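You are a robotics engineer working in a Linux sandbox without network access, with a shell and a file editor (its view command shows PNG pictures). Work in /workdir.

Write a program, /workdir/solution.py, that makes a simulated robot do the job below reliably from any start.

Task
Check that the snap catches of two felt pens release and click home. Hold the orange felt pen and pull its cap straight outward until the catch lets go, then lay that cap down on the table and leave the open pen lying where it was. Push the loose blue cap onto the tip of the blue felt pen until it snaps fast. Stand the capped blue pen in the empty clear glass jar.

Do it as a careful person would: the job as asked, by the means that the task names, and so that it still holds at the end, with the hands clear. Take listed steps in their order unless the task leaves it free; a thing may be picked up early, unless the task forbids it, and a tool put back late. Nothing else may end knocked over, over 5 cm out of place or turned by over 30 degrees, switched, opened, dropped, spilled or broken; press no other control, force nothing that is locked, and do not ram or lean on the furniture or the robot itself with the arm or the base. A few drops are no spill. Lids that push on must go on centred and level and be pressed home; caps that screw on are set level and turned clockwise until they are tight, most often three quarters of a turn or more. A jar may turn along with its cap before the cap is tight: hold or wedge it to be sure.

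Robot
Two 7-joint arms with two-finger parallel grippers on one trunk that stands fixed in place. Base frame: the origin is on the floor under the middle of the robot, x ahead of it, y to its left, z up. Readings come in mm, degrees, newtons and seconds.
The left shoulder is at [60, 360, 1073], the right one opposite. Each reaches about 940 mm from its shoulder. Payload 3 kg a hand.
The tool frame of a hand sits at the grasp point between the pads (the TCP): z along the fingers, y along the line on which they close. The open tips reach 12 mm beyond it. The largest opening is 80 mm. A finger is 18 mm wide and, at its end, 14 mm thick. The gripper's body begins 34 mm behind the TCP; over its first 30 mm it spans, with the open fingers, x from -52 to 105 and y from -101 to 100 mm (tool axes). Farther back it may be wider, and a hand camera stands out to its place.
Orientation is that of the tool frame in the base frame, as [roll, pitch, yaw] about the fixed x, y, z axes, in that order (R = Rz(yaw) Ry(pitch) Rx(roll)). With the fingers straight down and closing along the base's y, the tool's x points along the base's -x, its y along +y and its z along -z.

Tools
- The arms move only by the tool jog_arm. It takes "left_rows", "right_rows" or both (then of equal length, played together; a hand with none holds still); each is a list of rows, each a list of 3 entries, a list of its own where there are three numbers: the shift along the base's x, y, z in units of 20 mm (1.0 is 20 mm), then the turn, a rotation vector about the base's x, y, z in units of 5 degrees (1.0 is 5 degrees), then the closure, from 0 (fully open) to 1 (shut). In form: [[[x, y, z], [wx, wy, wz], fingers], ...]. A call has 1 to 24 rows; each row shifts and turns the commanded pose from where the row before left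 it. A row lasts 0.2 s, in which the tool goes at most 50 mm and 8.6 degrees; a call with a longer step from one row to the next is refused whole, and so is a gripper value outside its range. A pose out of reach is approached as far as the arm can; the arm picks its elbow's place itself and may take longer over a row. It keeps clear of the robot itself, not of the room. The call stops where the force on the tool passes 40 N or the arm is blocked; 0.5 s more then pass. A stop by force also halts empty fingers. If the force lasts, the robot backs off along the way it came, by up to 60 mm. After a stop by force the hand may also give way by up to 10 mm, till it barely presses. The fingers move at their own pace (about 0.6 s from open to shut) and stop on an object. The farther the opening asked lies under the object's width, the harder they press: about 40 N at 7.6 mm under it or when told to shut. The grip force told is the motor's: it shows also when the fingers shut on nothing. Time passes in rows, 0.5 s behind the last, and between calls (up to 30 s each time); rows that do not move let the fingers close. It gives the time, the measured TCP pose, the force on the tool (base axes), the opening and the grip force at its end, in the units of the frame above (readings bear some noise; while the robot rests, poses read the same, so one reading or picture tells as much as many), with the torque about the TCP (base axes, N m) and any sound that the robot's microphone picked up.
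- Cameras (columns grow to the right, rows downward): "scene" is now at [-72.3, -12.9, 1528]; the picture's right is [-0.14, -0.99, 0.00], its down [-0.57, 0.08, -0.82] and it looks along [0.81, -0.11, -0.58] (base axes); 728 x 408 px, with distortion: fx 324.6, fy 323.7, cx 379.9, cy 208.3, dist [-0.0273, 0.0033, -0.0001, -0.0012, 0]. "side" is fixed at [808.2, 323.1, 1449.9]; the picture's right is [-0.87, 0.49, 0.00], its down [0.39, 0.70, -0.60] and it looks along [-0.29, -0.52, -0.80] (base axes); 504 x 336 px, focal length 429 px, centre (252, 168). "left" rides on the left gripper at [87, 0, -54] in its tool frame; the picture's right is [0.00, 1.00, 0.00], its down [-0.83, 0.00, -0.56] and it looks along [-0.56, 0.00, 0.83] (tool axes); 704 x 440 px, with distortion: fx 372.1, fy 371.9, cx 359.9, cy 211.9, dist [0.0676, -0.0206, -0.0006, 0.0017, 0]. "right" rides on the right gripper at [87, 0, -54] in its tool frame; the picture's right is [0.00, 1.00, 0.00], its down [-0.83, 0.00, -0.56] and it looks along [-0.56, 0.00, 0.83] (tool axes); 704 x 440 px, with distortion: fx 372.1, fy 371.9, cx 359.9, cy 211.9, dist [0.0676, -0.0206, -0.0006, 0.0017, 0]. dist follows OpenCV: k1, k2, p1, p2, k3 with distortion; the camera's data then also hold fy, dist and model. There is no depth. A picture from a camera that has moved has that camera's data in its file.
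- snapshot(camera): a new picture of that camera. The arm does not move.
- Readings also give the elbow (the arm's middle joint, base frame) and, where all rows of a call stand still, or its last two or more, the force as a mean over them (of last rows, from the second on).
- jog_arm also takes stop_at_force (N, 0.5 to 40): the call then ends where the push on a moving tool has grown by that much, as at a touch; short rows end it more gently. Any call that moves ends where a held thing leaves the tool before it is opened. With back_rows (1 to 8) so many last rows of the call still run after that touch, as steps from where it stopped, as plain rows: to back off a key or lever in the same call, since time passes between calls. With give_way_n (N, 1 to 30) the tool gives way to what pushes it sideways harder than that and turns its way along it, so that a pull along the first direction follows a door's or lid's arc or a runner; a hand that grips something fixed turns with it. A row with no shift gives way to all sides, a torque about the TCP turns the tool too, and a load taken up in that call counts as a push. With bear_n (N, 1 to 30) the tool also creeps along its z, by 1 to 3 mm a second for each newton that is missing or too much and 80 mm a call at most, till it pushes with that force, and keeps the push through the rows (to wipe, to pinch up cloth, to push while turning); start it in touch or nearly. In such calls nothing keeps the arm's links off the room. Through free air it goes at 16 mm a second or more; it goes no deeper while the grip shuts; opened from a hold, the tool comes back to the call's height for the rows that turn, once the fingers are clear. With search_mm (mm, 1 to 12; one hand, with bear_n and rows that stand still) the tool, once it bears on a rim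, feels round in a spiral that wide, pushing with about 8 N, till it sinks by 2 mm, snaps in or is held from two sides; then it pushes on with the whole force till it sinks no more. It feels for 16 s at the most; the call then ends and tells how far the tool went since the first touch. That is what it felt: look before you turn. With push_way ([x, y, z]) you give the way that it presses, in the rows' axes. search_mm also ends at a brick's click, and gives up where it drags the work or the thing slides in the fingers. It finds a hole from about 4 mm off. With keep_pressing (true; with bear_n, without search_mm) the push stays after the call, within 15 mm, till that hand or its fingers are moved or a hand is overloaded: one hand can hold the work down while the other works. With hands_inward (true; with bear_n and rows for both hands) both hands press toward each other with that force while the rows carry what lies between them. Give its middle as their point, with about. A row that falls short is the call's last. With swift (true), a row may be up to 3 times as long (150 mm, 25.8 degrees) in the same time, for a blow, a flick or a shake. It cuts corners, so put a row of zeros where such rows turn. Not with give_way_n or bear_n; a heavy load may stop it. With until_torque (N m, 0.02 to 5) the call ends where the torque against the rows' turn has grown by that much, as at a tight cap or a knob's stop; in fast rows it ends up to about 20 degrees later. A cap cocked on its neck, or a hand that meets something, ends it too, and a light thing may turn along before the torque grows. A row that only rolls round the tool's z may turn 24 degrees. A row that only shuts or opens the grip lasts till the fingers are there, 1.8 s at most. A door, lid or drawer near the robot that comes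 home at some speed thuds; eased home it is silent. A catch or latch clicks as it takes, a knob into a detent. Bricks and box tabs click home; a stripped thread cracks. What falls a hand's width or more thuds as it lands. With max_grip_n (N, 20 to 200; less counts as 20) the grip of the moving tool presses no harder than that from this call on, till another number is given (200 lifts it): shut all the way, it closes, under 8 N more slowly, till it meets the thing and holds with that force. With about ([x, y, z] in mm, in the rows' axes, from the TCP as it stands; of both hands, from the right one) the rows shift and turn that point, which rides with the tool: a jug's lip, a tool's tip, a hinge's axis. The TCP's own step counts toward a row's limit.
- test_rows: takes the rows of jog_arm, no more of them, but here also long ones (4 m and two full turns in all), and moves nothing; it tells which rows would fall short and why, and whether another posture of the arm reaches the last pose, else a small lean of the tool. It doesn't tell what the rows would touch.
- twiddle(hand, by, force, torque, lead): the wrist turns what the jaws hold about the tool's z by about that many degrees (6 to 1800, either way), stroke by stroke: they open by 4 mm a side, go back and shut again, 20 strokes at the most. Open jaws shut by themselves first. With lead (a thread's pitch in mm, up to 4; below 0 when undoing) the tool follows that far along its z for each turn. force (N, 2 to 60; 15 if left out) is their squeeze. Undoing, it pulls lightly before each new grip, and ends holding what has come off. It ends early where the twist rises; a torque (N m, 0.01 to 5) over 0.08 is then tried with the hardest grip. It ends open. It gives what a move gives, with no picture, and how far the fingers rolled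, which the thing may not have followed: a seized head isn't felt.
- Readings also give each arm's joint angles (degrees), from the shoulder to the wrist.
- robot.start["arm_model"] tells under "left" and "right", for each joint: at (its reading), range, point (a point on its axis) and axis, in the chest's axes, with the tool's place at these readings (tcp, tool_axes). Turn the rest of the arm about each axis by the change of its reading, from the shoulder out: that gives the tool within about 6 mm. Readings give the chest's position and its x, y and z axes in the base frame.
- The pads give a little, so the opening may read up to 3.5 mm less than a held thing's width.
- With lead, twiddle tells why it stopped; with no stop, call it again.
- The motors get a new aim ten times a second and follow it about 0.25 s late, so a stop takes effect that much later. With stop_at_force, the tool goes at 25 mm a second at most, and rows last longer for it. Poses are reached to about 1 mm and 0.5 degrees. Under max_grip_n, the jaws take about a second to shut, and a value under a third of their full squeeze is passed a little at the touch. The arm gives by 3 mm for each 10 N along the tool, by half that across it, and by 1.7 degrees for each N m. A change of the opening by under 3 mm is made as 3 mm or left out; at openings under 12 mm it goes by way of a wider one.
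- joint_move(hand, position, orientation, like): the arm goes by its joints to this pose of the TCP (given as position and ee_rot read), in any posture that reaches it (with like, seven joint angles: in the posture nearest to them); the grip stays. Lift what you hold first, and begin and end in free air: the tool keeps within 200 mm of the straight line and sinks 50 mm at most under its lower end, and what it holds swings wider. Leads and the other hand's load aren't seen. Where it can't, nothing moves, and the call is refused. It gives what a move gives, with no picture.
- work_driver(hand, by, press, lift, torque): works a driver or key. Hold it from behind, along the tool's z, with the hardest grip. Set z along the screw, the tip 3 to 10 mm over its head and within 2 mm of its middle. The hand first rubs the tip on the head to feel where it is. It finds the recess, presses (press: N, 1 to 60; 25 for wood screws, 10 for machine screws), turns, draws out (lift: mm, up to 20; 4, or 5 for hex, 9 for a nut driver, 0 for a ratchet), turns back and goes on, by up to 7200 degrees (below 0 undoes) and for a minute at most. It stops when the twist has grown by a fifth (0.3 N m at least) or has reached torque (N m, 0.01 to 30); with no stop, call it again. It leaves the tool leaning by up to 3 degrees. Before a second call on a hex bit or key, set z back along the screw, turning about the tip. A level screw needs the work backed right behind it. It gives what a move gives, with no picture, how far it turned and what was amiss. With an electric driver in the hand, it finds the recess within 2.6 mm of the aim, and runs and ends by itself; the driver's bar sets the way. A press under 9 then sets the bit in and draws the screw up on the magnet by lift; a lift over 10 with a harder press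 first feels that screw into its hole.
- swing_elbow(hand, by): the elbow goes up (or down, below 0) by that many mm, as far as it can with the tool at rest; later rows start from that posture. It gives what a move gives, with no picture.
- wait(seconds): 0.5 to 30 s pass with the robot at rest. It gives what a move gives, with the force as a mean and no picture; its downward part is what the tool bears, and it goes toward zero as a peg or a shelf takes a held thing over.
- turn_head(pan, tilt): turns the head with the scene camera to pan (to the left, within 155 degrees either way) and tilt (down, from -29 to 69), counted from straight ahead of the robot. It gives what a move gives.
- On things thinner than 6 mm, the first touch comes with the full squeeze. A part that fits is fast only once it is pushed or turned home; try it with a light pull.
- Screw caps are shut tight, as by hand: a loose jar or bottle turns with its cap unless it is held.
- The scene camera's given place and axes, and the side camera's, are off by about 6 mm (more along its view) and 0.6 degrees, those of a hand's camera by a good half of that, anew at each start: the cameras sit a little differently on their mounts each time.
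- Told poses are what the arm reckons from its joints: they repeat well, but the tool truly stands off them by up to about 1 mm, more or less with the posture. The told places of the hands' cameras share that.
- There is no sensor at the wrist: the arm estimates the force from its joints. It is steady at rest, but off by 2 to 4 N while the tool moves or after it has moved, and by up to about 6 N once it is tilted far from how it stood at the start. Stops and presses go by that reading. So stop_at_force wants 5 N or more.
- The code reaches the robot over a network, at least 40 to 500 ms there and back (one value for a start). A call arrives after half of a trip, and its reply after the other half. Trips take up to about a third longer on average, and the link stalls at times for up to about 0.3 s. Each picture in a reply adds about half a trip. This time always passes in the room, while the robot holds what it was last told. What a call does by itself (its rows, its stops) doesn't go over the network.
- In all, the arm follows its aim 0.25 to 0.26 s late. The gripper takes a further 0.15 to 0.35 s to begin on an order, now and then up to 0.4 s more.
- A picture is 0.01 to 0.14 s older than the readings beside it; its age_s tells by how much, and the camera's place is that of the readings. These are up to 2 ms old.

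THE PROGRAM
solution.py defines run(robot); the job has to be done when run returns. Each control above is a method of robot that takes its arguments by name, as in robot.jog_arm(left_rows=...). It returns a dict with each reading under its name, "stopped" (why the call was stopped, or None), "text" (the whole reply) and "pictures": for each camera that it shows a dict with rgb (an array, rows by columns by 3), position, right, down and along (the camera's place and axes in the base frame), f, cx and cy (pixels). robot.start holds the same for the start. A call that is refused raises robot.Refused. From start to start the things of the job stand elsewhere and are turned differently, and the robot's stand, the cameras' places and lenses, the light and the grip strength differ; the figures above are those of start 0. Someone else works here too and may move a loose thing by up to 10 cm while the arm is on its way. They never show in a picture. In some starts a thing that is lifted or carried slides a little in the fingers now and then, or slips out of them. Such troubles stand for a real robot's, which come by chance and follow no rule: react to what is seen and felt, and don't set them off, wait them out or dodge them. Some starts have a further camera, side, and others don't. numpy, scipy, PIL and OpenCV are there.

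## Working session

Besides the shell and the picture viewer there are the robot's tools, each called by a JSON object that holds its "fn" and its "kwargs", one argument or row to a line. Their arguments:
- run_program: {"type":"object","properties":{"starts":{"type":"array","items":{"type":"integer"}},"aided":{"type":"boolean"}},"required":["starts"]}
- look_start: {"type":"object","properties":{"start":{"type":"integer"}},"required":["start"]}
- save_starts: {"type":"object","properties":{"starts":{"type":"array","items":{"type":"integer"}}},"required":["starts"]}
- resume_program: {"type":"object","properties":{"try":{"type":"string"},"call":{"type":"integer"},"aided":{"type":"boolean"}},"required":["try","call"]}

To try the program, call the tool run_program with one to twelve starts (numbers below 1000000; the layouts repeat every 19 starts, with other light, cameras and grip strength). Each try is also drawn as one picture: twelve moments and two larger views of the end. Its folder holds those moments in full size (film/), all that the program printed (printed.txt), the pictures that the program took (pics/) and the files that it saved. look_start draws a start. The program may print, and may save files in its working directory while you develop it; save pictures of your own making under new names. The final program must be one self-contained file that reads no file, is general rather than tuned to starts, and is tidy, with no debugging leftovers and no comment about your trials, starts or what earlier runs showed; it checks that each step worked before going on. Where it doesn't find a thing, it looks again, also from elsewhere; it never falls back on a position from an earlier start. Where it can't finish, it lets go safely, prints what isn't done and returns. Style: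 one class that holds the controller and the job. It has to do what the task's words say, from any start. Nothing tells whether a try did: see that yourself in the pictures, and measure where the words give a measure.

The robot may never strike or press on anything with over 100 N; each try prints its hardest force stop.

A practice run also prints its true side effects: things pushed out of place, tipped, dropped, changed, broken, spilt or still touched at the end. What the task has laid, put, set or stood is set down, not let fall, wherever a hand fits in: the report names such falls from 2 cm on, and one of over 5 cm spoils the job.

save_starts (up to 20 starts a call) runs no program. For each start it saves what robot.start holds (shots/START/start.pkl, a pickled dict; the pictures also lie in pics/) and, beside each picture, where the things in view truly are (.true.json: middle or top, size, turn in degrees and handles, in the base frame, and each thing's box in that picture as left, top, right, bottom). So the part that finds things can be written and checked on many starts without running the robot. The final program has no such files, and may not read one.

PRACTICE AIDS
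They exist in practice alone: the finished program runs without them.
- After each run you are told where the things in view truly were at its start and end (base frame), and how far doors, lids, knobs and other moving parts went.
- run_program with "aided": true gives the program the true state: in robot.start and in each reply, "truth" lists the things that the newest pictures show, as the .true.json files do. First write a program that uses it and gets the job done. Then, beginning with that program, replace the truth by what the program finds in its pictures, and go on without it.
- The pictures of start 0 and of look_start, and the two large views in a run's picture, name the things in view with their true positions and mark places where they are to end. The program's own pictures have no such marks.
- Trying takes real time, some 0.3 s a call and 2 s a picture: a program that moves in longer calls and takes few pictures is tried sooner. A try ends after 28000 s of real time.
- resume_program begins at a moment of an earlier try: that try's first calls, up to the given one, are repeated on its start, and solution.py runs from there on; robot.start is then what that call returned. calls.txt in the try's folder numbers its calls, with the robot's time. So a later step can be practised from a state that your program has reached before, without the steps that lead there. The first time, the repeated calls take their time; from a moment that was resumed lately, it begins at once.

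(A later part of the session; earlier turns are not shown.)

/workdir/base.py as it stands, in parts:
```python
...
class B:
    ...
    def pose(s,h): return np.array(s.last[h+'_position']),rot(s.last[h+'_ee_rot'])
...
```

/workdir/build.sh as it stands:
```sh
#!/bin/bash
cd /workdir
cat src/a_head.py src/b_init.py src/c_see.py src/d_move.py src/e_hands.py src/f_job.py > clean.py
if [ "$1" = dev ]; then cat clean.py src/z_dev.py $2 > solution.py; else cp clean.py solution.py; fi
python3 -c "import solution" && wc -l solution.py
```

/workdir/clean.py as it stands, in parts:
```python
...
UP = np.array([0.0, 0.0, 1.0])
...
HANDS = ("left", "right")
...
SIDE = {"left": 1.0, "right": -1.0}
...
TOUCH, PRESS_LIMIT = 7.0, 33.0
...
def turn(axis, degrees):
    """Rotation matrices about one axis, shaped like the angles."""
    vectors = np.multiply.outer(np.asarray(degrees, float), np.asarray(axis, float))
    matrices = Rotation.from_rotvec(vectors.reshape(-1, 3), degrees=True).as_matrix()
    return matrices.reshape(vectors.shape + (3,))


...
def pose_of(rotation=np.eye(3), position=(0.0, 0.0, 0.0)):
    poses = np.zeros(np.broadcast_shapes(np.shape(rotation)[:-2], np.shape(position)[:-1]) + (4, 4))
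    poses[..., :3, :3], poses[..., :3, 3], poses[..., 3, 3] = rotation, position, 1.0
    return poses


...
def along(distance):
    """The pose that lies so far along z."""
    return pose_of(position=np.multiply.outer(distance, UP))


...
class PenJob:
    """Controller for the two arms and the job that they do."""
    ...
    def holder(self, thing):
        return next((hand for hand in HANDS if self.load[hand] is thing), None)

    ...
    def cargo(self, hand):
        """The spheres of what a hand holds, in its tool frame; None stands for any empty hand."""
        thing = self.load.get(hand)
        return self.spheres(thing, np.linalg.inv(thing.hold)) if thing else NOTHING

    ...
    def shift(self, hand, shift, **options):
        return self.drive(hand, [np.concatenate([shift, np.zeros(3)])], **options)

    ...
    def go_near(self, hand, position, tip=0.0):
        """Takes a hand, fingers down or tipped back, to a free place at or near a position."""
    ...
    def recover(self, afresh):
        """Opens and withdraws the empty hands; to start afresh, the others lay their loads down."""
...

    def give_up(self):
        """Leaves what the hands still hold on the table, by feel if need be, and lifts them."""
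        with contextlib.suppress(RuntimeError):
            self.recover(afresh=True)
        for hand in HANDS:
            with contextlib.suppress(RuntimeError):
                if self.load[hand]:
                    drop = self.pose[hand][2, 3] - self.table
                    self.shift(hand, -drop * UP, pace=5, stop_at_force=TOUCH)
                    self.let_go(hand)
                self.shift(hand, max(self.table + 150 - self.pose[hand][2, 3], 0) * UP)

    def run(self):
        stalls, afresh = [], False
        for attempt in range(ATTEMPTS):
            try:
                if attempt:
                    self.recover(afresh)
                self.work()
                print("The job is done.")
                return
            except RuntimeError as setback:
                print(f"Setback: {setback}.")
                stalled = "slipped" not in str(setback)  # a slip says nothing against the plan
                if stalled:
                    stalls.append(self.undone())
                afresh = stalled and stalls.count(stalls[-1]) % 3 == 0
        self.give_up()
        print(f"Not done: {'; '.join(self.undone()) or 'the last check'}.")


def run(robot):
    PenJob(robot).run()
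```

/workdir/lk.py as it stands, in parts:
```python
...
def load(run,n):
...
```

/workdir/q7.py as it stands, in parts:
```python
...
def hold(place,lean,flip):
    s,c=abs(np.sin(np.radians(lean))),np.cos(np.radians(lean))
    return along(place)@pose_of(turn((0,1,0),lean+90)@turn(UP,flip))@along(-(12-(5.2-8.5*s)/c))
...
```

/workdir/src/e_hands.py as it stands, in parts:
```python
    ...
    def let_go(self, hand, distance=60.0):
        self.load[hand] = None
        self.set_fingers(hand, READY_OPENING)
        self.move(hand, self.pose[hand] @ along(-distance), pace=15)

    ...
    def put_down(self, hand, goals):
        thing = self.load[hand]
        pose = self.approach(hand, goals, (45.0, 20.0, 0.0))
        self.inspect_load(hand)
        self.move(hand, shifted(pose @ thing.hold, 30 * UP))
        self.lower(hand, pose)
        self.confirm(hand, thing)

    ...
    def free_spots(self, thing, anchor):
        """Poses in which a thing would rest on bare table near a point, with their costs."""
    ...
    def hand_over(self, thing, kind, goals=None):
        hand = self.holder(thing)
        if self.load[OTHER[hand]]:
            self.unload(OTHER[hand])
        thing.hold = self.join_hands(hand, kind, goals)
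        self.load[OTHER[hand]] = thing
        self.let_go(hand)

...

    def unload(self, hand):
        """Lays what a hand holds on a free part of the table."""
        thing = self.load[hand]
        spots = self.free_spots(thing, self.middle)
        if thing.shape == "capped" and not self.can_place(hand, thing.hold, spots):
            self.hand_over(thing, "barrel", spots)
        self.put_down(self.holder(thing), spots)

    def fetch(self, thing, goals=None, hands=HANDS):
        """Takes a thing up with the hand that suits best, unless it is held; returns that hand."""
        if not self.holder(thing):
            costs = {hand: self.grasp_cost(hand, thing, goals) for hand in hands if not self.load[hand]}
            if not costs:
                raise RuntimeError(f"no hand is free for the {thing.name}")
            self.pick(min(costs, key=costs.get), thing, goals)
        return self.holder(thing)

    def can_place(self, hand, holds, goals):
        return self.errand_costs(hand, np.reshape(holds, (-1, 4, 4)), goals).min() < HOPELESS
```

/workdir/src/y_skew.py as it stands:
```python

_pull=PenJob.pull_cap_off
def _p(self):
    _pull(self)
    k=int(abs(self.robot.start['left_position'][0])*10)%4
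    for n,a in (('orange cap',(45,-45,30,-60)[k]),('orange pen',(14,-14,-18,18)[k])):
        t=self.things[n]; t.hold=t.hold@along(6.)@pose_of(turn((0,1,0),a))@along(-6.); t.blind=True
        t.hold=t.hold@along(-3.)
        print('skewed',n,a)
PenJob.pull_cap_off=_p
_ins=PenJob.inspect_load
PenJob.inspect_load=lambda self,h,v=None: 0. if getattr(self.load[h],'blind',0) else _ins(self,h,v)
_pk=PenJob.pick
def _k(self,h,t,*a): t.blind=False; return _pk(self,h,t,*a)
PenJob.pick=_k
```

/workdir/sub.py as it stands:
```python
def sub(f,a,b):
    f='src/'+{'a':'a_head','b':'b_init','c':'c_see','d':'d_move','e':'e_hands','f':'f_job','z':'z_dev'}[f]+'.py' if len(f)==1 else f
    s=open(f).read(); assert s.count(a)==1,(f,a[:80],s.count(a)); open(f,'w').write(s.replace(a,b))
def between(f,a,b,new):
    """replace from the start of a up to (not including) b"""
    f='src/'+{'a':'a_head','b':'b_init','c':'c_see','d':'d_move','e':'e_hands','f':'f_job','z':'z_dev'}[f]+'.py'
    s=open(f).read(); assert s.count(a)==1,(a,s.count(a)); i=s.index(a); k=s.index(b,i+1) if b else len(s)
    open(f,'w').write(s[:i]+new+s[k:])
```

View /workdir/runs/035_start127/film.png

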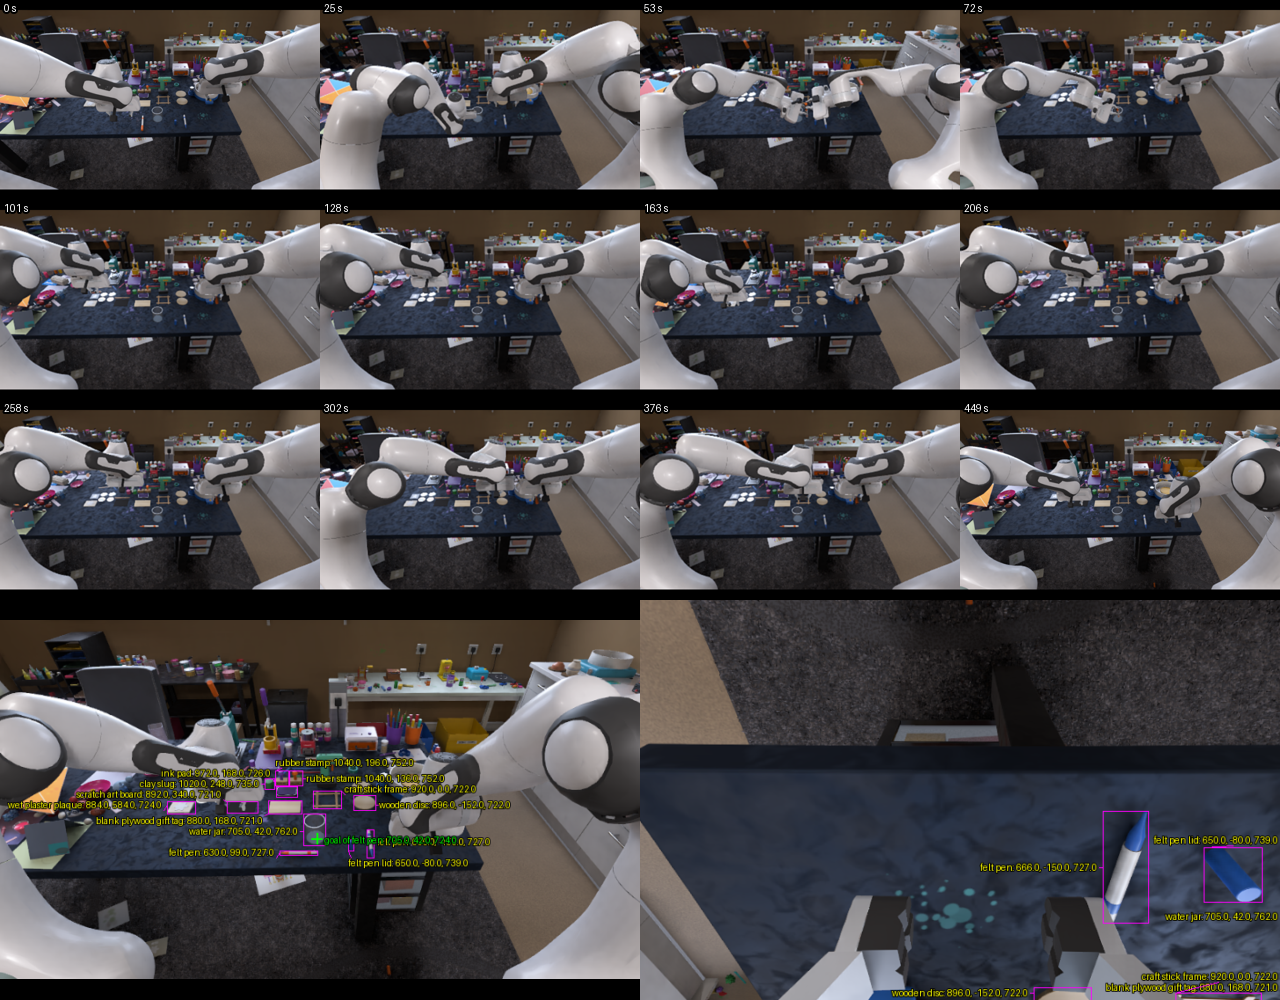

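```bash
cd /workdir; cat > ed10.py <<'E'
from sub import *
between('e','    def unload(self, hand):','    def fetch(self','''    def unload(self, hand):
        """Lays what a hand holds on a free part of the table, if need be just as it hangs."""
        thing = self.load[hand]
        poses, costs = self.free_spots(thing, self.middle)
        awkward = not self.can_place(hand, thing.hold, (poses, costs))
        if awkward and thing.shape == "capped":
            self.hand_over(thing, "barrel", (poses, costs))
        elif awkward:
            depth = max(self.cargo(hand)[:, 2:].sum(axis=1).max(), 12.0) - 7.5
            upright_hand = along(thing.hold[2, 3]) @ pose_of(turn((0, 1, 0), 90)) @ along(-depth)
            poses = poses @ upright_hand @ np.linalg.inv(thing.hold)
        self.put_down(self.holder(thing), (poses, costs))

''')
between('f','    def give_up(self):','    def run(self):','''    def give_up(self):
        """Leaves what the hands still hold where they feel the table, and lifts them."""
        with contextlib.suppress(RuntimeError):
            self.recover(afresh=True)
        for hand in HANDS:
            with contextlib.suppress(RuntimeError):
                if self.load[hand]:
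                    self.go_near(hand, self.middle + (0, SIDE[hand] * 240, 150))
            with contextlib.suppress(RuntimeError):
                drop = self.table - self.pose[hand][2, 3]
                if self.load[hand] and self.shift(hand, drop * UP, pace=5, stop_at_force=TOUCH):
                    self.let_go(hand)
                self.shift(hand, max(self.table + 150 - self.pose[hand][2, 3], 0) * UP)

''')
E
python3 ed10.py
cat > src/y_quit.py <<'E'

# forced giving up with both hands loaded, and no ordinary way to set anything down
_pull2=PenJob.pull_cap_off
def _p2(self):
    _pull2(self)
    if int(abs(self.robot.start['left_position'][0])*10)%4!=3:
        def no(*a,**k): raise RuntimeError('harness')
        self.put_down=no; globals()['ATTEMPTS']=1; self.work=no; self.recover=lambda *a,**k:None
PenJob.pull_cap_off=_p2
E
./build.sh dev "src/y_skew.py src/y_quit.py"
```

```text
1706 solution.py
```

{"fn": "run_program", "kwargs": {
  "starts": [127,0]
}}

```text
start 127: the program ran to its end; ended at 323 s after 236 calls; force stops 0; side effects: none; picture: runs/036_start127/film.png
truly, at the start (base frame, mm): felt pen middle [666.0, 146.0, 727.0], turned -90.0 degrees; felt pen middle [666.0, -150.0, 727.0], turned -90.0 degrees; water jar top [705.0, 42.0, 724.0], turned 72.0 degrees; felt pen lid middle [615.0, 144.0, 728.0], turned -90.0 degrees; water jar middle [705.0, 42.0, 762.0], turned 72.0 degrees; felt pen lid middle [650.0, -80.0, 739.0], turned -90.0 degrees; spin art machine on-off key middle [863.0, -371.0, 755.0], slid to -0.0 (shut 0.0, open 4.0)
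truly, at the end (base frame, mm): felt pen middle [651.0, 145.0, 727.0], turned -87.0 degrees; felt pen middle [706.0, 45.0, 788.0], turned -145.0 degrees; water jar top [705.0, 42.0, 724.0], turned 72.0 degrees; felt pen lid middle [706.0, 45.0, 840.0], turned -125.0 degrees; felt pen lid middle [667.0, 205.0, 728.0], turned 90.0 degrees; water jar middle [705.0, 42.0, 762.0], turned 72.0 degrees; spin art machine on-off key middle [863.0, -371.0, 755.0], slid to -0.0 (shut 0.0, open 4.0); wooden disc middle [896.0, -152.0, 722.0], turned -90.0 degrees; blank plywood gift tag middle [880.0, 168.0, 721.0], turned -90.0 degrees; rechargeable cell middle [985.0, -239.0, 768.0], turned -90.0 degrees; scratch art board middle [892.0, 340.0, 721.0], turned -90.0 degrees; spin art machine turntable middle [985.0, -365.0, 758.0], turned to 0.0 degrees (shut 0.0, open 360.0); craft stick frame middle [920.0, 0.0, 722.0], turned -90.0 degrees; spin art machine middle [967.0, -356.0, 769.0], turned -90.0 degrees; ink pad middle [972.0, 168.0, 726.0], turned -90.0 degrees; wooden disc middle [996.0, -152.0, 722.0], turned -90.0 degrees
truly, parts that move: spin art machine on-off key slides from 0 (shut) to 4 (open) mm: -0 at the start, -0 to -0 on the way, -0 at the end; spin art machine turntable turns from 0 (shut) to 360 (open) degrees: 0 at the start, 0 to 0 on the way, 0 at the end; glue gun on-off key slides from 0 (shut) to 4 (open) mm: -0 at the start, -0 to -0 on the way, -0 at the end
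skewed orange cap -60
skewed orange pen 18
Setback: the right hand found no way to set the orange cap down.
Setback: the right hand found no way to set the orange cap down.
Setback: the right hand found no way to set the orange cap down.
Setback: the orange cap is not where it was.
The job is done.

start 0: the program ran to its end; ended at 88 s after 56 calls; force stops 0; side effects: none; picture: runs/036_start0/film.png
truly, at the start (base frame, mm): felt pen middle [666.0, 96.0, 727.0], turned -90.0 degrees; felt pen middle [666.0, -200.0, 727.0], turned -90.0 degrees; water jar top [740.0, -109.0, 724.0], turned -16.0 degrees; felt pen lid middle [615.0, 94.0, 728.0], turned -90.0 degrees; felt pen lid middle [650.0, -130.0, 739.0], turned -90.0 degrees; water jar middle [740.0, -109.0, 762.0], turned -16.0 degrees; blank plywood gift tag middle [880.0, 118.0, 721.0], turned -90.0 degrees
truly, at the end (base frame, mm): felt pen middle [649.0, 242.0, 727.0], turned -90.0 degrees; felt pen middle [666.0, -192.0, 727.0], turned -90.0 degrees; water jar top [740.0, -109.0, 724.0], turned -16.0 degrees; felt pen lid middle [664.0, -239.0, 728.0], turned -89.0 degrees; felt pen lid middle [650.0, -130.0, 739.0], turned -90.0 degrees; water jar middle [740.0, -109.0, 762.0], turned -16.0 degrees; scratch art board middle [892.0, 290.0, 721.0], turned -90.0 degrees; wooden disc middle [896.0, -202.0, 722.0], turned -90.0 degrees; blank plywood gift tag middle [880.0, 118.0, 721.0], turned -90.0 degrees; spin art machine on-off key middle [863.0, -421.0, 755.0], slid to -0.0 (shut 0.0, open 4.0); rechargeable cell middle [985.0, -289.0, 768.0], turned -90.0 degrees; craft stick frame middle [920.0, -50.0, 722.0], turned -90.0 degrees; ink pad middle [972.0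, 118.0, 726.0], turned -90.0 degrees; wooden disc middle [996.0, -202.0, 722.0], turned -90.0 degrees; spin art machine middle [967.0, -406.0, 769.0], turned -90.0 degrees; spin art machine turntable middle [985.0, -415.0, 758.0], turned to 0.0 degrees (shut 0.0, open 360.0)
truly, parts that move: spin art machine on-off key slides from 0 (shut) to 4 (open) mm: -0 at the start, -0 to -0 on the way, -0 at the end; glue gun on-off key slides from 0 (shut) to 4 (open) mm: -0 at the start, -0 to -0 on the way, -0 at the end; spin art machine turntable turns from 0 (shut) to 360 (open) degrees: 0 at the start, 0 to 0 on the way, 0 at the end
skewed orange cap 30
skewed orange pen -18
Setback: harness.
Setback: harness.
Setback: harness.
Setback: harness.
Setback: harness.
Setback: harness.
Setback: harness.
Setback: harness.
Setback: harness.
Setback: harness.
Setback: harness.
Setback: harness.
Setback: harness.
Setback: harness.
Setback: harness.
Setback: harness.
Setback: harness.
Setback: harness.
Setback: harness.
Setback: harness.
Not done: laying the orange cap down; laying the orange pen back; snapping the blue cap on; standing the blue pen in the jar.
```

```bash
cd /workdir; python3 - <<'E'
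from sub import *
between('e','        elif awkward:','        self.put_down(self.holder(thing), (poses, costs))','''        elif awkward:  # the fingers point down, and whatever is lowest meets the table
            spheres = self.cargo(hand)
            depth = max(12.0, *(spheres[:, 2] + spheres[:, 3])) - 7.5
            tools = poses @ along(thing.hold[2, 3]) @ pose_of(turn((0, 1, 0), 90)) @ along(-depth)
            poses = tools @ np.linalg.inv(thing.hold)
''')
E
./build.sh; awk 'length>104' solution.py | wc -l; python3 -m pyflakes solution.py 2>&1 | head; grep -n "open(\|pickle\|import " solution.py; python3 mock.py 0 2 13 2>&1 | tail -6; cp -r src src_v9; cp solution.py clean_v9.py
```

```text
1617 solution.py
0
python3.13: No module named pyflakes
8:import contextlib
9:import itertools
10:from collections import defaultdict
11:from functools import partial
12:from types import SimpleNamespace
14:import cv2
15:import numpy as np
16:from scipy.ndimage import map_coordinates, minimum_filter
17:from scipy.spatial.transform import Rotation
The job is done.
0 l:2 l:2 l:4 r:2 r:2 ocap l:1 open l:5 l:5 r:5 r:4 r:3 l:2 l:1 bpen sim 126s calls 71 cpu 4s
The job is done.
2 l:3 l:2 l:5 r:3 r:3 ocap l:2 open l:3 l:3 r:3 r:2 r:4 l:2 l:0 bpen sim 142s calls 74 cpu 4s
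The job is done.
13 l:6 l:5 l:11 r:7 r:3 ocap l:2 open l:3 l:3 r:2 r:2 r:3 l:1 l:0 bpen sim 133s calls 71 cpu 4s
```

{"fn": "run_program", "kwargs": {
  "starts": [200,201,202,203,204,205,206,207,208,209,210,211]
}}

```text
start 200: the program ran to its end; ended at 218 s after 176 calls; force stops 0; side effects: none; picture: runs/037_start200/film.png
truly, at the start (base frame, mm): felt pen middle [666.0, 196.0, 727.0], turned -90.0 degrees; felt pen middle [666.0, -100.0, 727.0], turned -90.0 degrees; water jar top [681.0, 110.0, 724.0], turned -145.0 degrees; felt pen lid middle [650.0, -30.0, 739.0], turned -90.0 degrees; felt pen lid middle [615.0, 194.0, 728.0], turned -90.0 degrees; water jar middle [681.0, 110.0, 762.0], turned -145.0 degrees
truly, at the end (base frame, mm): felt pen middle [677.0, 197.0, 727.0], turned -87.0 degrees; felt pen middle [685.0, 113.0, 788.0], turned 91.0 degrees; water jar top [681.0, 110.0, 724.0], turned -145.0 degrees; felt pen lid middle [685.0, 113.0, 840.0], turned 106.0 degrees; felt pen lid middle [671.0, 257.0, 728.0], turned 120.0 degrees; water jar middle [681.0, 110.0, 762.0], turned -145.0 degrees; blank plywood gift tag middle [880.0, 218.0, 721.0], turned -90.0 degrees; spin art machine on-off key middle [863.0, -321.0, 755.0], slid to -0.0 (shut 0.0, open 4.0); wooden disc middle [896.0, -102.0, 722.0], turned -90.0 degrees; scratch art board middle [892.0, 390.0, 721.0], turned -90.0 degrees; rechargeable cell middle [985.0, -189.0, 768.0], turned -90.0 degrees; ink pad middle [972.0, 218.0, 726.0], turned -90.0 degrees; wooden stylus middle [952.0, 390.0, 724.0], turned -90.0 degrees; craft stick frame middle [920.0, 50.0, 722.0], turned -90.0 degrees; spin art machine turntable middle [985.0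, -315.0, 758.0], turned to 0.0 degrees (shut 0.0, open 360.0)
truly, parts that move: spin art machine on-off key slides from 0 (shut) to 4 (open) mm: -0 at the start, -0 to -0 on the way, -0 at the end; spin art machine turntable turns from 0 (shut) to 360 (open) degrees: 0 at the start, 0 to 0 on the way, 0 at the end; glue gun trigger slides from 0 (shut) to 8 (open) mm: -0 at the start, -0 to -0 on the way, -0 at the end; glue gun on-off key slides from 0 (shut) to 4 (open) mm: -0 at the start, -0 to -0 on the way, -0 at the end
The job is done.

start 201: the program ran to its end; ended at 209 s after 161 calls; force stops 0; side effects: none; picture: runs/037_start201/film.png
truly, at the start (base frame, mm): felt pen middle [666.0, 146.0, 727.0], turned -90.0 degrees; felt pen middle [666.0, -150.0, 727.0], turned -90.0 degrees; water jar top [638.0, 12.0, 724.0], turned 167.0 degrees; felt pen lid middle [615.0, 144.0, 728.0], turned -90.0 degrees; felt pen lid middle [650.0, -80.0, 739.0], turned -90.0 degrees; spin art machine on-off key middle [863.0, -371.0, 755.0], slid to -0.0 (shut 0.0, open 4.0); water jar middle [638.0, 12.0, 762.0], turned 167.0 degrees; scratch art board middle [892.0, 340.0, 721.0], turned -90.0 degrees; blank plywood gift tag middle [880.0, 168.0, 721.0], turned -90.0 degrees; wooden disc middle [896.0, -152.0, 722.0], turned -90.0 degrees; wooden stylus middle [952.0, 340.0, 724.0], turned -90.0 degrees; rechargeable cell middle [985.0, -239.0, 768.0], turned -90.0 degrees; fish picture disc middle [940.0, 440.0, 721.0], turned -90.0 degrees; spin art machine turntable middle [985.0, -365.0, 758.0], turned to 0.0 degrees (shut 0.0, open 360.0); spin art machine middle [967.0, -356.0, 769.0], turned -90.0 degrees
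truly, at the end (base frame, mm): felt pen middle [666.0, 147.0, 727.0], turned -87.0 degrees; felt pen middle [637.0, 11.0, 788.0], turned -134.0 degrees; water jar top [638.0, 12.0, 724.0], turned 167.0 degrees; felt pen lid middle [638.0, 11.0, 840.0], turned 68.0 degrees; water jar middle [638.0, 12.0, 762.0], turned 167.0 degrees; felt pen lid middle [735.0, 34.0, 728.0], turned 60.0 degrees; blank plywood gift tag middle [880.0, 168.0, 721.0], turned -90.0 degrees; wooden disc middle [896.0, -152.0, 722.0], turned -90.0 degrees
truly, parts that move: spin art machine on-off key slides from 0 (shut) to 4 (open) mm: -0 at the start, -0 to -0 on the way, -0 at the end; spin art machine turntable turns from 0 (shut) to 360 (open) degrees: 0 at the start, 0 to 0 on the way, 0 at the end; glue gun on-off key slides from 0 (shut) to 4 (open) mm: -0 at the start, -0 to -0 on the way, -0 at the end; glue gun trigger slides from 0 (shut) to 8 (open) mm: -0 at the start, -0 to -0 on the way, -0 at the end
Setback: the blue pen slipped out of the right hand.
The job is done.

start 202: the program ran to its end; ended at 172 s after 143 calls; force stops 0; side effects: none; picture: runs/037_start202/film.png
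truly, at the start (base frame, mm): felt pen middle [666.0, 97.0, 727.0], turned -90.0 degrees; felt pen middle [666.0, -200.0, 727.0], turned -90.0 degrees; water jar top [762.0, -84.0, 724.0], turned 102.0 degrees; felt pen lid middle [615.0, 94.0, 728.0], turned -90.0 degrees; felt pen lid middle [650.0, -130.0, 739.0], turned -90.0 degrees; water jar middle [762.0, -84.0, 762.0], turned 102.0 degrees
truly, at the end (base frame, mm): felt pen middle [665.0, 98.0, 727.0], turned -87.0 degrees; felt pen middle [761.0, -82.0, 788.0], turned -89.0 degrees; water jar top [762.0, -84.0, 724.0], turned 102.0 degrees; felt pen lid middle [760.0, -81.0, 840.0], turned -108.0 degrees; felt pen lid middle [667.0, 15.0, 728.0], turned 0.0 degrees; water jar middle [762.0, -84.0, 762.0], turned 102.0 degrees; blank plywood gift tag middle [880.0, 118.0, 721.0], turned -90.0 degrees; wooden disc middle [896.0, -202.0, 722.0], turned -90.0 degrees
truly, parts that move: spin art machine on-off key slides from 0 (shut) to 4 (open) mm: -0 at the start, -0 to -0 on the way, -0 at the end; glue gun on-off key slides from 0 (shut) to 4 (open) mm: -0 at the start, -0 to -0 on the way, -0 at the end; spin art machine turntable turns from 0 (shut) to 360 (open) degrees: 0 at the start, 0 to 0 on the way, 0 at the end; glue gun trigger slides from 0 (shut) to 8 (open) mm: -0 at the start, -0 to -0 on the way, -0 at the end; spin art machine paint arm turns from 0 (shut) to 90 (open) degrees: 0 at the start, 0 to 0 on the way, 0 at the end; spin art machine red paint pump slides from 0 (shut) to 4 (open) mm: -0 at the start, -0 to -0 on the way, -0 at the end
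The job is done.

start 203: the program ran to its end; ended at 188 s after 142 calls; force stops 0; side effects: none; picture: runs/037_start203/film.png
truly, at the start (base frame, mm): felt pen middle [666.0, 147.0, 727.0], turned -90.0 degrees; felt pen middle [666.0, -150.0, 727.0], turned -90.0 degrees; water jar top [705.0, 42.0, 724.0], turned 72.0 degrees; felt pen lid middle [615.0, 144.0, 728.0], turned -90.0 degrees; felt pen lid middle [650.0, -80.0, 739.0], turned -90.0 degrees; spin art machine on-off key middle [863.0, -371.0, 755.0], slid to -0.0 (shut 0.0, open 4.0); water jar middle [705.0, 42.0, 762.0], turned 72.0 degrees; wooden disc middle [896.0, -152.0, 722.0], turned -90.0 degrees; rechargeable cell middle [985.0, -239.0, 768.0], turned -90.0 degrees; spin art machine turntable middle [985.0, -365.0, 758.0], turned to 0.0 degrees (shut 0.0, open 360.0); spin art machine middle [967.0, -355.0, 769.0], turned -90.0 degrees
truly, at the end (base frame, mm): felt pen middle [661.0, 144.0, 727.0], turned -87.0 degrees; felt pen middle [706.0, 45.0, 788.0], turned -150.0 degrees; water jar top [705.0, 42.0, 724.0], turned 72.0 degrees; felt pen lid middle [706.0, 45.0, 840.0], turned -126.0 degrees; water jar middle [705.0, 42.0, 762.0], turned 72.0 degrees; felt pen lid middle [607.0, -15.0, 728.0], turned -120.0 degrees; blank plywood gift tag middle [880.0, 168.0, 721.0], turned -90.0 degrees; wooden disc middle [896.0, -152.0, 722.0], turned -90.0 degrees
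truly, parts that move: spin art machine on-off key slides from 0 (shut) to 4 (open) mm: -0 at the start, -0 to -0 on the way, -0 at the end; spin art machine turntable turns from 0 (shut) to 360 (open) degrees: 0 at the start, 0 to 0 on the way, 0 at the end; glue gun on-off key slides from 0 (shut) to 4 (open) mm: -0 at the start, -0 to -0 on the way, -0 at the end
The job is done.

start 204: the program ran to its end; ended at 236 s after 184 calls; force stops 0; side effects: none; picture: runs/037_start204/film.png
truly, at the start (base frame, mm): felt pen middle [716.0, 146.0, 727.0], turned -90.0 degrees; felt pen middle [716.0, -150.0, 727.0], turned -90.0 degrees; water jar top [853.0, -26.0, 724.0], turned 14.0 degrees; felt pen lid middle [665.0, 144.0, 728.0], turned -90.0 degrees; felt pen lid middle [700.0, -80.0, 739.0], turned -90.0 degrees
truly, at the end (base frame, mm): felt pen middle [716.0, 149.0, 727.0], turned -87.0 degrees; felt pen middle [852.0, -26.0, 788.0], turned 33.0 degrees; water jar top [853.0, -26.0, 724.0], turned 14.0 degrees; felt pen lid middle [852.0, -26.0, 840.0], turned -130.0 degrees; water jar middle [853.0, -26.0, 762.0], turned 14.0 degrees; felt pen lid middle [704.0, -7.0, 728.0], turned 59.0 degrees; spin art machine on-off key middle [913.0, -371.0, 755.0], slid to -0.0 (shut 0.0, open 4.0); wooden disc middle [946.0, -152.0, 722.0], turned -90.0 degrees; blank plywood gift tag middle [930.0, 168.0, 721.0], turned -90.0 degrees; rechargeable cell middle [1035.0, -239.0, 768.0], turned -90.0 degrees; scratch art board middle [942.0, 340.0, 721.0], turned -90.0 degrees; spin art machine turntable middle [1035.0, -365.0, 758.0], turned to 0.0 degrees (shut 0.0, open 360.0); craft stick frame middle [970.0, 0.0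, 722.0], turned -90.0 degrees; spin art machine middle [1017.0, -356.0, 769.0], turned -90.0 degrees; ink pad middle [1022.0, 168.0, 726.0], turned -90.0 degrees; wooden disc middle [1046.0, -152.0, 722.0], turned -90.0 degrees
truly, parts that move: spin art machine on-off key slides from 0 (shut) to 4 (open) mm: -0 at the start, -0 to -0 on the way, -0 at the end; spin art machine turntable turns from 0 (shut) to 360 (open) degrees: 0 at the start, 0 to 0 on the way, 0 at the end; glue gun on-off key slides from 0 (shut) to 4 (open) mm: -0 at the start, -0 to -0 on the way, -0 at the end; glue gun trigger slides from 0 (shut) to 8 (open) mm: -0 at the start, -0 to -0 on the way, -0 at the end
The job is done.

start 205: the program ran to its end; ended at 235 s after 182 calls; force stops 0; side effects: none; picture: runs/037_start205/film.png
truly, at the start (base frame, mm): felt pen middle [716.0, 96.0, 727.0], turned -90.0 degrees; felt pen middle [716.0, -200.0, 727.0], turned -90.0 degrees; water jar top [674.0, -60.0, 724.0], turned 163.0 degrees; felt pen lid middle [665.0, 94.0, 728.0], turned -90.0 degrees; felt pen lid middle [700.0, -130.0, 739.0], turned -90.0 degrees; water jar middle [674.0, -60.0, 762.0], turned 163.0 degrees
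truly, at the end (base frame, mm): felt pen middle [714.0, 106.0, 727.0], turned -87.0 degrees; felt pen middle [675.0, -63.0, 788.0], turned 179.0 degrees; water jar top [674.0, -60.0, 724.0], turned 163.0 degrees; felt pen lid middle [675.0, -63.0, 840.0], turned -35.0 degrees; water jar middle [674.0, -60.0, 762.0], turned 163.0 degrees; felt pen lid middle [716.0, 35.0, 728.0], turned -59.0 degrees; wooden disc middle [946.0, -202.0, 722.0], turned -90.0 degrees; blank plywood gift tag middle [930.0, 118.0, 721.0], turned -90.0 degrees; craft stick frame middle [970.0, -50.0, 722.0], turned -90.0 degrees
truly, parts that move: spin art machine on-off key slides from 0 (shut) to 4 (open) mm: -0 at the start, -0 to -0 on the way, -0 at the end; glue gun trigger slides from 0 (shut) to 8 (open) mm: -0 at the start, -0 to -0 on the way, -0 at the end; glue gun on-off key slides from 0 (shut) to 4 (open) mm: -0 at the start, -0 to -0 on the way, -0 at the end; spin art machine turntable turns from 0 (shut) to 360 (open) degrees: 0 at the start, 0 to 0 on the way, 0 at the end
The job is done.

start 206: the program ran to its end; ended at 182 s after 144 calls; force stops 0; side effects: none; picture: runs/037_start206/film.png
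truly, at the start (base frame, mm): felt pen middle [716.0, 147.0, 727.0], turned -90.0 degrees; felt pen middle [716.0, -150.0, 727.0], turned -90.0 degrees; water jar top [689.0, -5.0, 724.0], turned 16.0 degrees; felt pen lid middle [665.0, 144.0, 728.0], turned -90.0 degrees; felt pen lid middle [700.0, -80.0, 739.0], turned -90.0 degrees; water jar middle [689.0, -5.0, 762.0], turned 16.0 degrees
truly, at the end (base frame, mm): felt pen middle [715.0, 149.0, 727.0], turned -87.0 degrees; felt pen middle [691.0, -3.0, 788.0], turned -140.0 degrees; water jar top [689.0, -5.0, 724.0], turned 16.0 degrees; felt pen lid middle [691.0, -3.0, 840.0], turned 117.0 degrees; felt pen lid middle [660.0, 87.0, 728.0], turned 61.0 degrees; water jar middle [689.0, -5.0, 762.0], turned 16.0 degrees; blank plywood gift tag middle [930.0, 168.0, 721.0], turned -90.0 degrees; wooden disc middle [946.0, -152.0, 722.0], turned -90.0 degrees
truly, parts that move: glue gun on-off key slides from 0 (shut) to 4 (open) mm: -0 at the start, -0 to -0 on the way, -0 at the end; spin art machine turntable turns from 0 (shut) to 360 (open) degrees: 0 at the start, 0 to 0 on the way, 0 at the end; spin art machine on-off key slides from 0 (shut) to 4 (open) mm: -0 at the start, -0 to -0 on the way, -0 at the end; glue gun trigger slides from 0 (shut) to 8 (open) mm: -0 at the start, -0 to -0 on the way, -0 at the end
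The job is done.

start 207: the program ran to its end; ended at 183 s after 144 calls; force stops 0; side effects: none; picture: runs/037_start207/film.png
truly, at the start (base frame, mm): felt pen middle [666.0, 147.0, 727.0], turned -90.0 degrees; felt pen middle [666.0, -150.0, 727.0], turned -90.0 degrees; water jar top [792.0, -121.0, 724.0], turned 177.0 degrees; felt pen lid middle [615.0, 144.0, 728.0], turned -90.0 degrees; felt pen lid middle [650.0, -80.0, 739.0], turned -90.0 degrees; water jar middle [792.0, -121.0, 762.0], turned 177.0 degrees; spin art machine on-off key middle [863.0, -371.0, 755.0], slid to -0.0 (shut 0.0, open 4.0); wooden disc middle [896.0, -152.0, 722.0], turned -90.0 degrees; rechargeable cell middle [985.0, -239.0, 768.0], turned -90.0 degrees; spin art machine turntable middle [985.0, -365.0, 758.0], turned to 0.0 degrees (shut 0.0, open 360.0); spin art machine middle [967.0, -355.0, 769.0], turned -90.0 degrees
truly, at the end (base frame, mm): felt pen middle [665.0, 146.0, 727.0], turned -87.0 degrees; felt pen middle [790.0, -120.0, 788.0], turned -70.0 degrees; water jar top [792.0, -121.0, 724.0], turned 177.0 degrees; felt pen lid middle [790.0, -120.0, 840.0], turned -57.0 degrees; felt pen lid middle [668.0, 26.0, 728.0], turned 60.0 degrees; water jar middle [792.0, -121.0, 762.0], turned 177.0 degrees; blank plywood gift tag middle [880.0, 168.0, 721.0], turned -90.0 degrees; wooden disc middle [896.0, -152.0, 722.0], turned -90.0 degrees; spin art machine on-off key middle [863.0, -371.0, 755.0], slid to -0.0 (shut 0.0, open 4.0)
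truly, parts that move: spin art machine on-off key slides from 0 (shut) to 4 (open) mm: -0 at the start, -0 to -0 on the way, -0 at the end; spin art machine turntable turns from 0 (shut) to 360 (open) degrees: 0 at the start, 0 to 0 on the way, 0 at the end; glue gun on-off key slides from 0 (shut) to 4 (open) mm: -0 at the start, -0 to -0 on the way, -0 at the end; spin art machine paint arm turns from 0 (shut) to 90 (open) degrees: 0 at the start, 0 to 0 on the way, 0 at the end; glue gun trigger slides from 0 (shut) to 8 (open) mm: -0 at the start, -0 to -0 on the way, -0 at the end
The job is done.

start 208: the program ran to its end; ended at 371 s after 236 calls; force stops 0; side effects: none; picture: runs/037_start208/film.png
truly, at the start (base frame, mm): felt pen middle [666.0, 196.0, 727.0], turned -90.0 degrees; felt pen middle [666.0, -100.0, 727.0], turned -90.0 degrees; water jar top [743.0, 112.0, 724.0], turned -105.0 degrees; felt pen lid middle [650.0, -30.0, 739.0], turned -90.0 degrees; felt pen lid middle [615.0, 194.0, 728.0], turned -90.0 degrees; spin art machine on-off key middle [863.0, -321.0, 755.0], slid to -0.0 (shut 0.0, open 4.0); wooden disc middle [896.0, -102.0, 722.0], turned -90.0 degrees; water jar middle [743.0, 112.0, 762.0], turned -105.0 degrees; rechargeable cell middle [985.0, -189.0, 768.0], turned -90.0 degrees; spin art machine turntable middle [985.0, -315.0, 758.0], turned to 0.0 degrees (shut 0.0, open 360.0); spin art machine middle [967.0, -306.0, 769.0], turned -90.0 degrees; wooden disc middle [996.0, -102.0, 722.0], turned -90.0 degrees; craft stick frame middle [920.0, 50.0, 722.0], turned -90.0 degrees
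truly, at the end (base frame, mm): felt pen middle [657.0, 197.0, 727.0], turned -87.0 degrees; felt pen middle [742.0, 109.0, 788.0], turned 164.0 degrees; water jar top [743.0, 112.0, 724.0], turned -105.0 degrees; felt pen lid middle [742.0, 109.0, 840.0], turned -6.0 degrees; felt pen lid middle [669.0, 36.0, 728.0], turned 1.0 degrees; water jar middle [743.0, 112.0, 762.0], turned -105.0 degrees; blank plywood gift tag middle [880.0, 218.0, 721.0], turned -90.0 degrees; wooden disc middle [896.0, -102.0, 722.0], turned -90.0 degrees
truly, parts that move: spin art machine on-off key slides from 0 (shut) to 4 (open) mm: -0 at the start, -0 to -0 on the way, -0 at the end; spin art machine turntable turns from 0 (shut) to 360 (open) degrees: 0 at the start, 0 to 0 on the way, 0 at the end; glue gun on-off key slides from 0 (shut) to 4 (open) mm: -0 at the start, -0 to -0 on the way, -0 at the end; spin art machine paint arm turns from 0 (shut) to 90 (open) degrees: 0 at the start, 0 to 0 on the way, 0 at the end; glue gun trigger slides from 0 (shut) to 8 (open) mm: -0 at the start, -0 to -0 on the way, -0 at the end
Setback: the blue cap slipped out of the left hand.
The job is done.

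start 209: the program ran to its end; ended at 170 s after 145 calls; force stops 0; side effects: none; picture: runs/037_start209/film.png
truly, at the start (base frame, mm): felt pen middle [666.0, 96.0, 727.0], turned -90.0 degrees; felt pen middle [666.0, -200.0, 727.0], turned -90.0 degrees; water jar top [740.0, -109.0, 724.0], turned -16.0 degrees; felt pen lid middle [615.0, 94.0, 728.0], turned -90.0 degrees; felt pen lid middle [650.0, -130.0, 739.0], turned -90.0 degrees; water jar middle [740.0, -109.0, 762.0], turned -16.0 degrees; blank plywood gift tag middle [880.0, 118.0, 721.0], turned -90.0 degrees
truly, at the end (base frame, mm): felt pen middle [665.0, 97.0, 727.0], turned -87.0 degrees; felt pen middle [739.0, -106.0, 788.0], turned -131.0 degrees; water jar top [740.0, -109.0, 724.0], turned -16.0 degrees; felt pen lid middle [739.0, -106.0, 840.0], turned -108.0 degrees; felt pen lid middle [665.0, 16.0, 728.0], turned -90.0 degrees; water jar middle [740.0, -109.0, 762.0], turned -16.0 degrees; blank plywood gift tag middle [880.0, 118.0, 721.0], turned -90.0 degrees; wooden disc middle [896.0, -202.0, 722.0], turned -90.0 degrees
truly, parts that move: spin art machine on-off key slides from 0 (shut) to 4 (open) mm: -0 at the start, -0 to -0 on the way, -0 at the end; glue gun on-off key slides from 0 (shut) to 4 (open) mm: -0 at the start, -0 to -0 on the way, -0 at the end; spin art machine turntable turns from 0 (shut) to 360 (open) degrees: 0 at the start, 0 to 0 on the way, 0 at the end; glue gun trigger slides from 0 (shut) to 8 (open) mm: -0 at the start, -0 to -0 on the way, -0 at the end; spin art machine paint arm turns from 0 (shut) to 90 (open) degrees: 0 at the start, 0 to 0 on the way, 0 at the end; spin art machine red paint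 pump slides from 0 (shut) to 4 (open) mm: -0 at the start, -0 to -0 on the way, -0 at the end
The job is done.

start 210: the program ran to its end; ended at 432 s after 267 calls; force stops 0; side effects: none; picture: runs/037_start210/film.png
truly, at the start (base frame, mm): felt pen middle [716.0, 146.0, 727.0], turned -90.0 degrees; felt pen middle [716.0, -150.0, 727.0], turned -90.0 degrees; water jar top [743.0, 218.0, 724.0], turned 79.0 degrees; felt pen lid middle [700.0, -80.0, 739.0], turned -90.0 degrees; felt pen lid middle [665.0, 144.0, 728.0], turned -90.0 degrees; water jar middle [743.0, 218.0, 762.0], turned 79.0 degrees
truly, at the end (base frame, mm): felt pen middle [707.0, 145.0, 727.0], turned -88.0 degrees; felt pen middle [744.0, 220.0, 788.0], turned 134.0 degrees; water jar top [743.0, 218.0, 724.0], turned 79.0 degrees; felt pen lid middle [744.0, 220.0, 839.0], turned 116.0 degrees; water jar middle [743.0, 218.0, 762.0], turned 79.0 degrees; felt pen lid middle [718.0, 89.0, 728.0], turned 121.0 degrees; spin art machine on-off key middle [913.0, -371.0, 755.0], slid to -0.0 (shut 0.0, open 4.0); blank plywood gift tag middle [930.0, 168.0, 721.0], turned -90.0 degrees; wooden disc middle [946.0, -152.0, 722.0], turned -90.0 degrees; scratch art board middle [942.0, 340.0, 721.0], turned -90.0 degrees; rechargeable cell middle [1035.0, -239.0, 768.0], turned -90.0 degrees; ink pad middle [1022.0, 168.0, 726.0], turned -90.0 degrees; wooden stylus middle [1002.0, 340.0, 724.0], turned -90.0 degrees; spin art machine turntable middle [1035.0, -365.0, 758.0], turned to 0.0 degrees (shut 0.0, open 360.0); spin art machine middle [1017.0, -356.0, 769.0], turned -90.0 degrees; craft stick frame middle [970.0, 0.0, 722.0], turned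 -90.0 degrees
truly, parts that move: spin art machine on-off key slides from 0 (shut) to 4 (open) mm: -0 at the start, -0 to -0 on the way, -0 at the end; spin art machine turntable turns from 0 (shut) to 360 (open) degrees: 0 at the start, 0 to 0 on the way, 0 at the end; glue gun on-off key slides from 0 (shut) to 4 (open) mm: -0 at the start, -0 to -0 on the way, -0 at the end; glue gun trigger slides from 0 (shut) to 8 (open) mm: -0 at the start, -0 to -0 on the way, -0 at the end
Setback: the orange cap slipped out of the left hand.
Setback: the blue cap slipped out of the left hand.
The job is done.

start 211: the program ran to its end; ended at 224 s after 155 calls; force stops 0; side effects: none; picture: runs/037_start211/film.png
truly, at the start (base frame, mm): felt pen middle [316.0, 146.0, 727.0], turned -90.0 degrees; felt pen middle [316.0, -150.0, 727.0], turned -90.0 degrees; water jar top [468.0, 64.0, 724.0], turned -171.0 degrees; blank plywood gift tag middle [530.0, 168.0, 721.0], turned -90.0 degrees; water jar middle [468.0, 64.0, 762.0], turned -171.0 degrees; rechargeable cell middle [635.0, -239.0, 768.0], turned -90.0 degrees; glue gun trigger middle [675.0, -26.0, 812.0], slid to -0.0 (shut 0.0, open 8.0); ink pad middle [622.0, 168.0, 726.0], turned -90.0 degrees; scratch art board middle [542.0, 340.0, 721.0], turned -90.0 degrees; glue gun middle [675.0, -7.0, 796.0], turned -90.0 degrees; clay slug middle [670.0, 248.0, 735.0], turned -90.0 degrees; rubber stamp middle [690.0, 196.0, 752.0], turned -90.0 degrees; wooden stylus middle [602.0, 340.0, 724.0], turned -90.0 degrees; rubber stamp middle [690.0, 136.0, 752.0], turned -90.0 degrees; clay slug middle [670.0, 300.0, 735.0], turned -90.0 degrees; wooden disc middle [646.0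, -152.0, 722.0], turned -90.0 degrees
truly, at the end (base frame, mm): felt pen middle [315.0, 148.0, 727.0], turned -87.0 degrees; felt pen middle [472.0, 67.0, 788.0], turned -90.0 degrees; water jar top [468.0, 64.0, 724.0], turned -171.0 degrees; felt pen lid middle [472.0, 67.0, 840.0], turned -140.0 degrees; felt pen lid middle [319.0, 44.0, 728.0], turned 120.0 degrees; water jar middle [468.0, 64.0, 762.0], turned -171.0 degrees; wooden disc middle [546.0, -152.0, 722.0], turned -90.0 degrees; blank plywood gift tag middle [530.0, 168.0, 721.0], turned -90.0 degrees; spin art machine on-off key middle [513.0, -371.0, 755.0], slid to -0.0 (shut 0.0, open 4.0); craft stick frame middle [570.0, 0.0, 722.0], turned -90.0 degrees; rechargeable cell middle [635.0, -239.0, 768.0], turned -90.0 degrees; glue gun trigger middle [675.0, -26.0, 812.0], slid to -0.0 (shut 0.0, open 8.0); wooden disc middle [646.0, -152.0, 722.0], turned -90.0 degrees; glue gun middle [675.0, -7.0, 796.0], turned -90.0 degrees; scratch art board middle [542.0, 340.0, 721.0], turned -90.0 degrees; ink pad middle [622.0, 168.0, 726.0], turned -90.0 degrees
truly, parts that move: glue gun trigger slides from 0 (shut) to 8 (open) mm: -0 at the start, -0 to -0 on the way, -0 at the end; glue gun on-off key slides from 0 (shut) to 4 (open) mm: -0 at the start, -0 to -0 on the way, -0 at the end; spin art machine turntable turns from 0 (shut) to 360 (open) degrees: 0 at the start, 0 to 0 on the way, 0 at the end; spin art machine red paint pump slides from 0 (shut) to 4 (open) mm: -0 at the start, -0 to -0 on the way, -0 at the end; spin art machine blue paint pump slides from 0 (shut) to 4 (open) mm: -0 at the start, -0 to -0 on the way, -0 at the end; spin art machine on-off key slides from 0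 (shut) to 4 (open) mm: -0 at the start, -0 to -0 on the way, -0 at the end; spin art machine paint arm turns from 0 (shut) to 90 (open) degrees: 0 at the start, 0 to 0 on the way, 0 at the end
The job is done.
```

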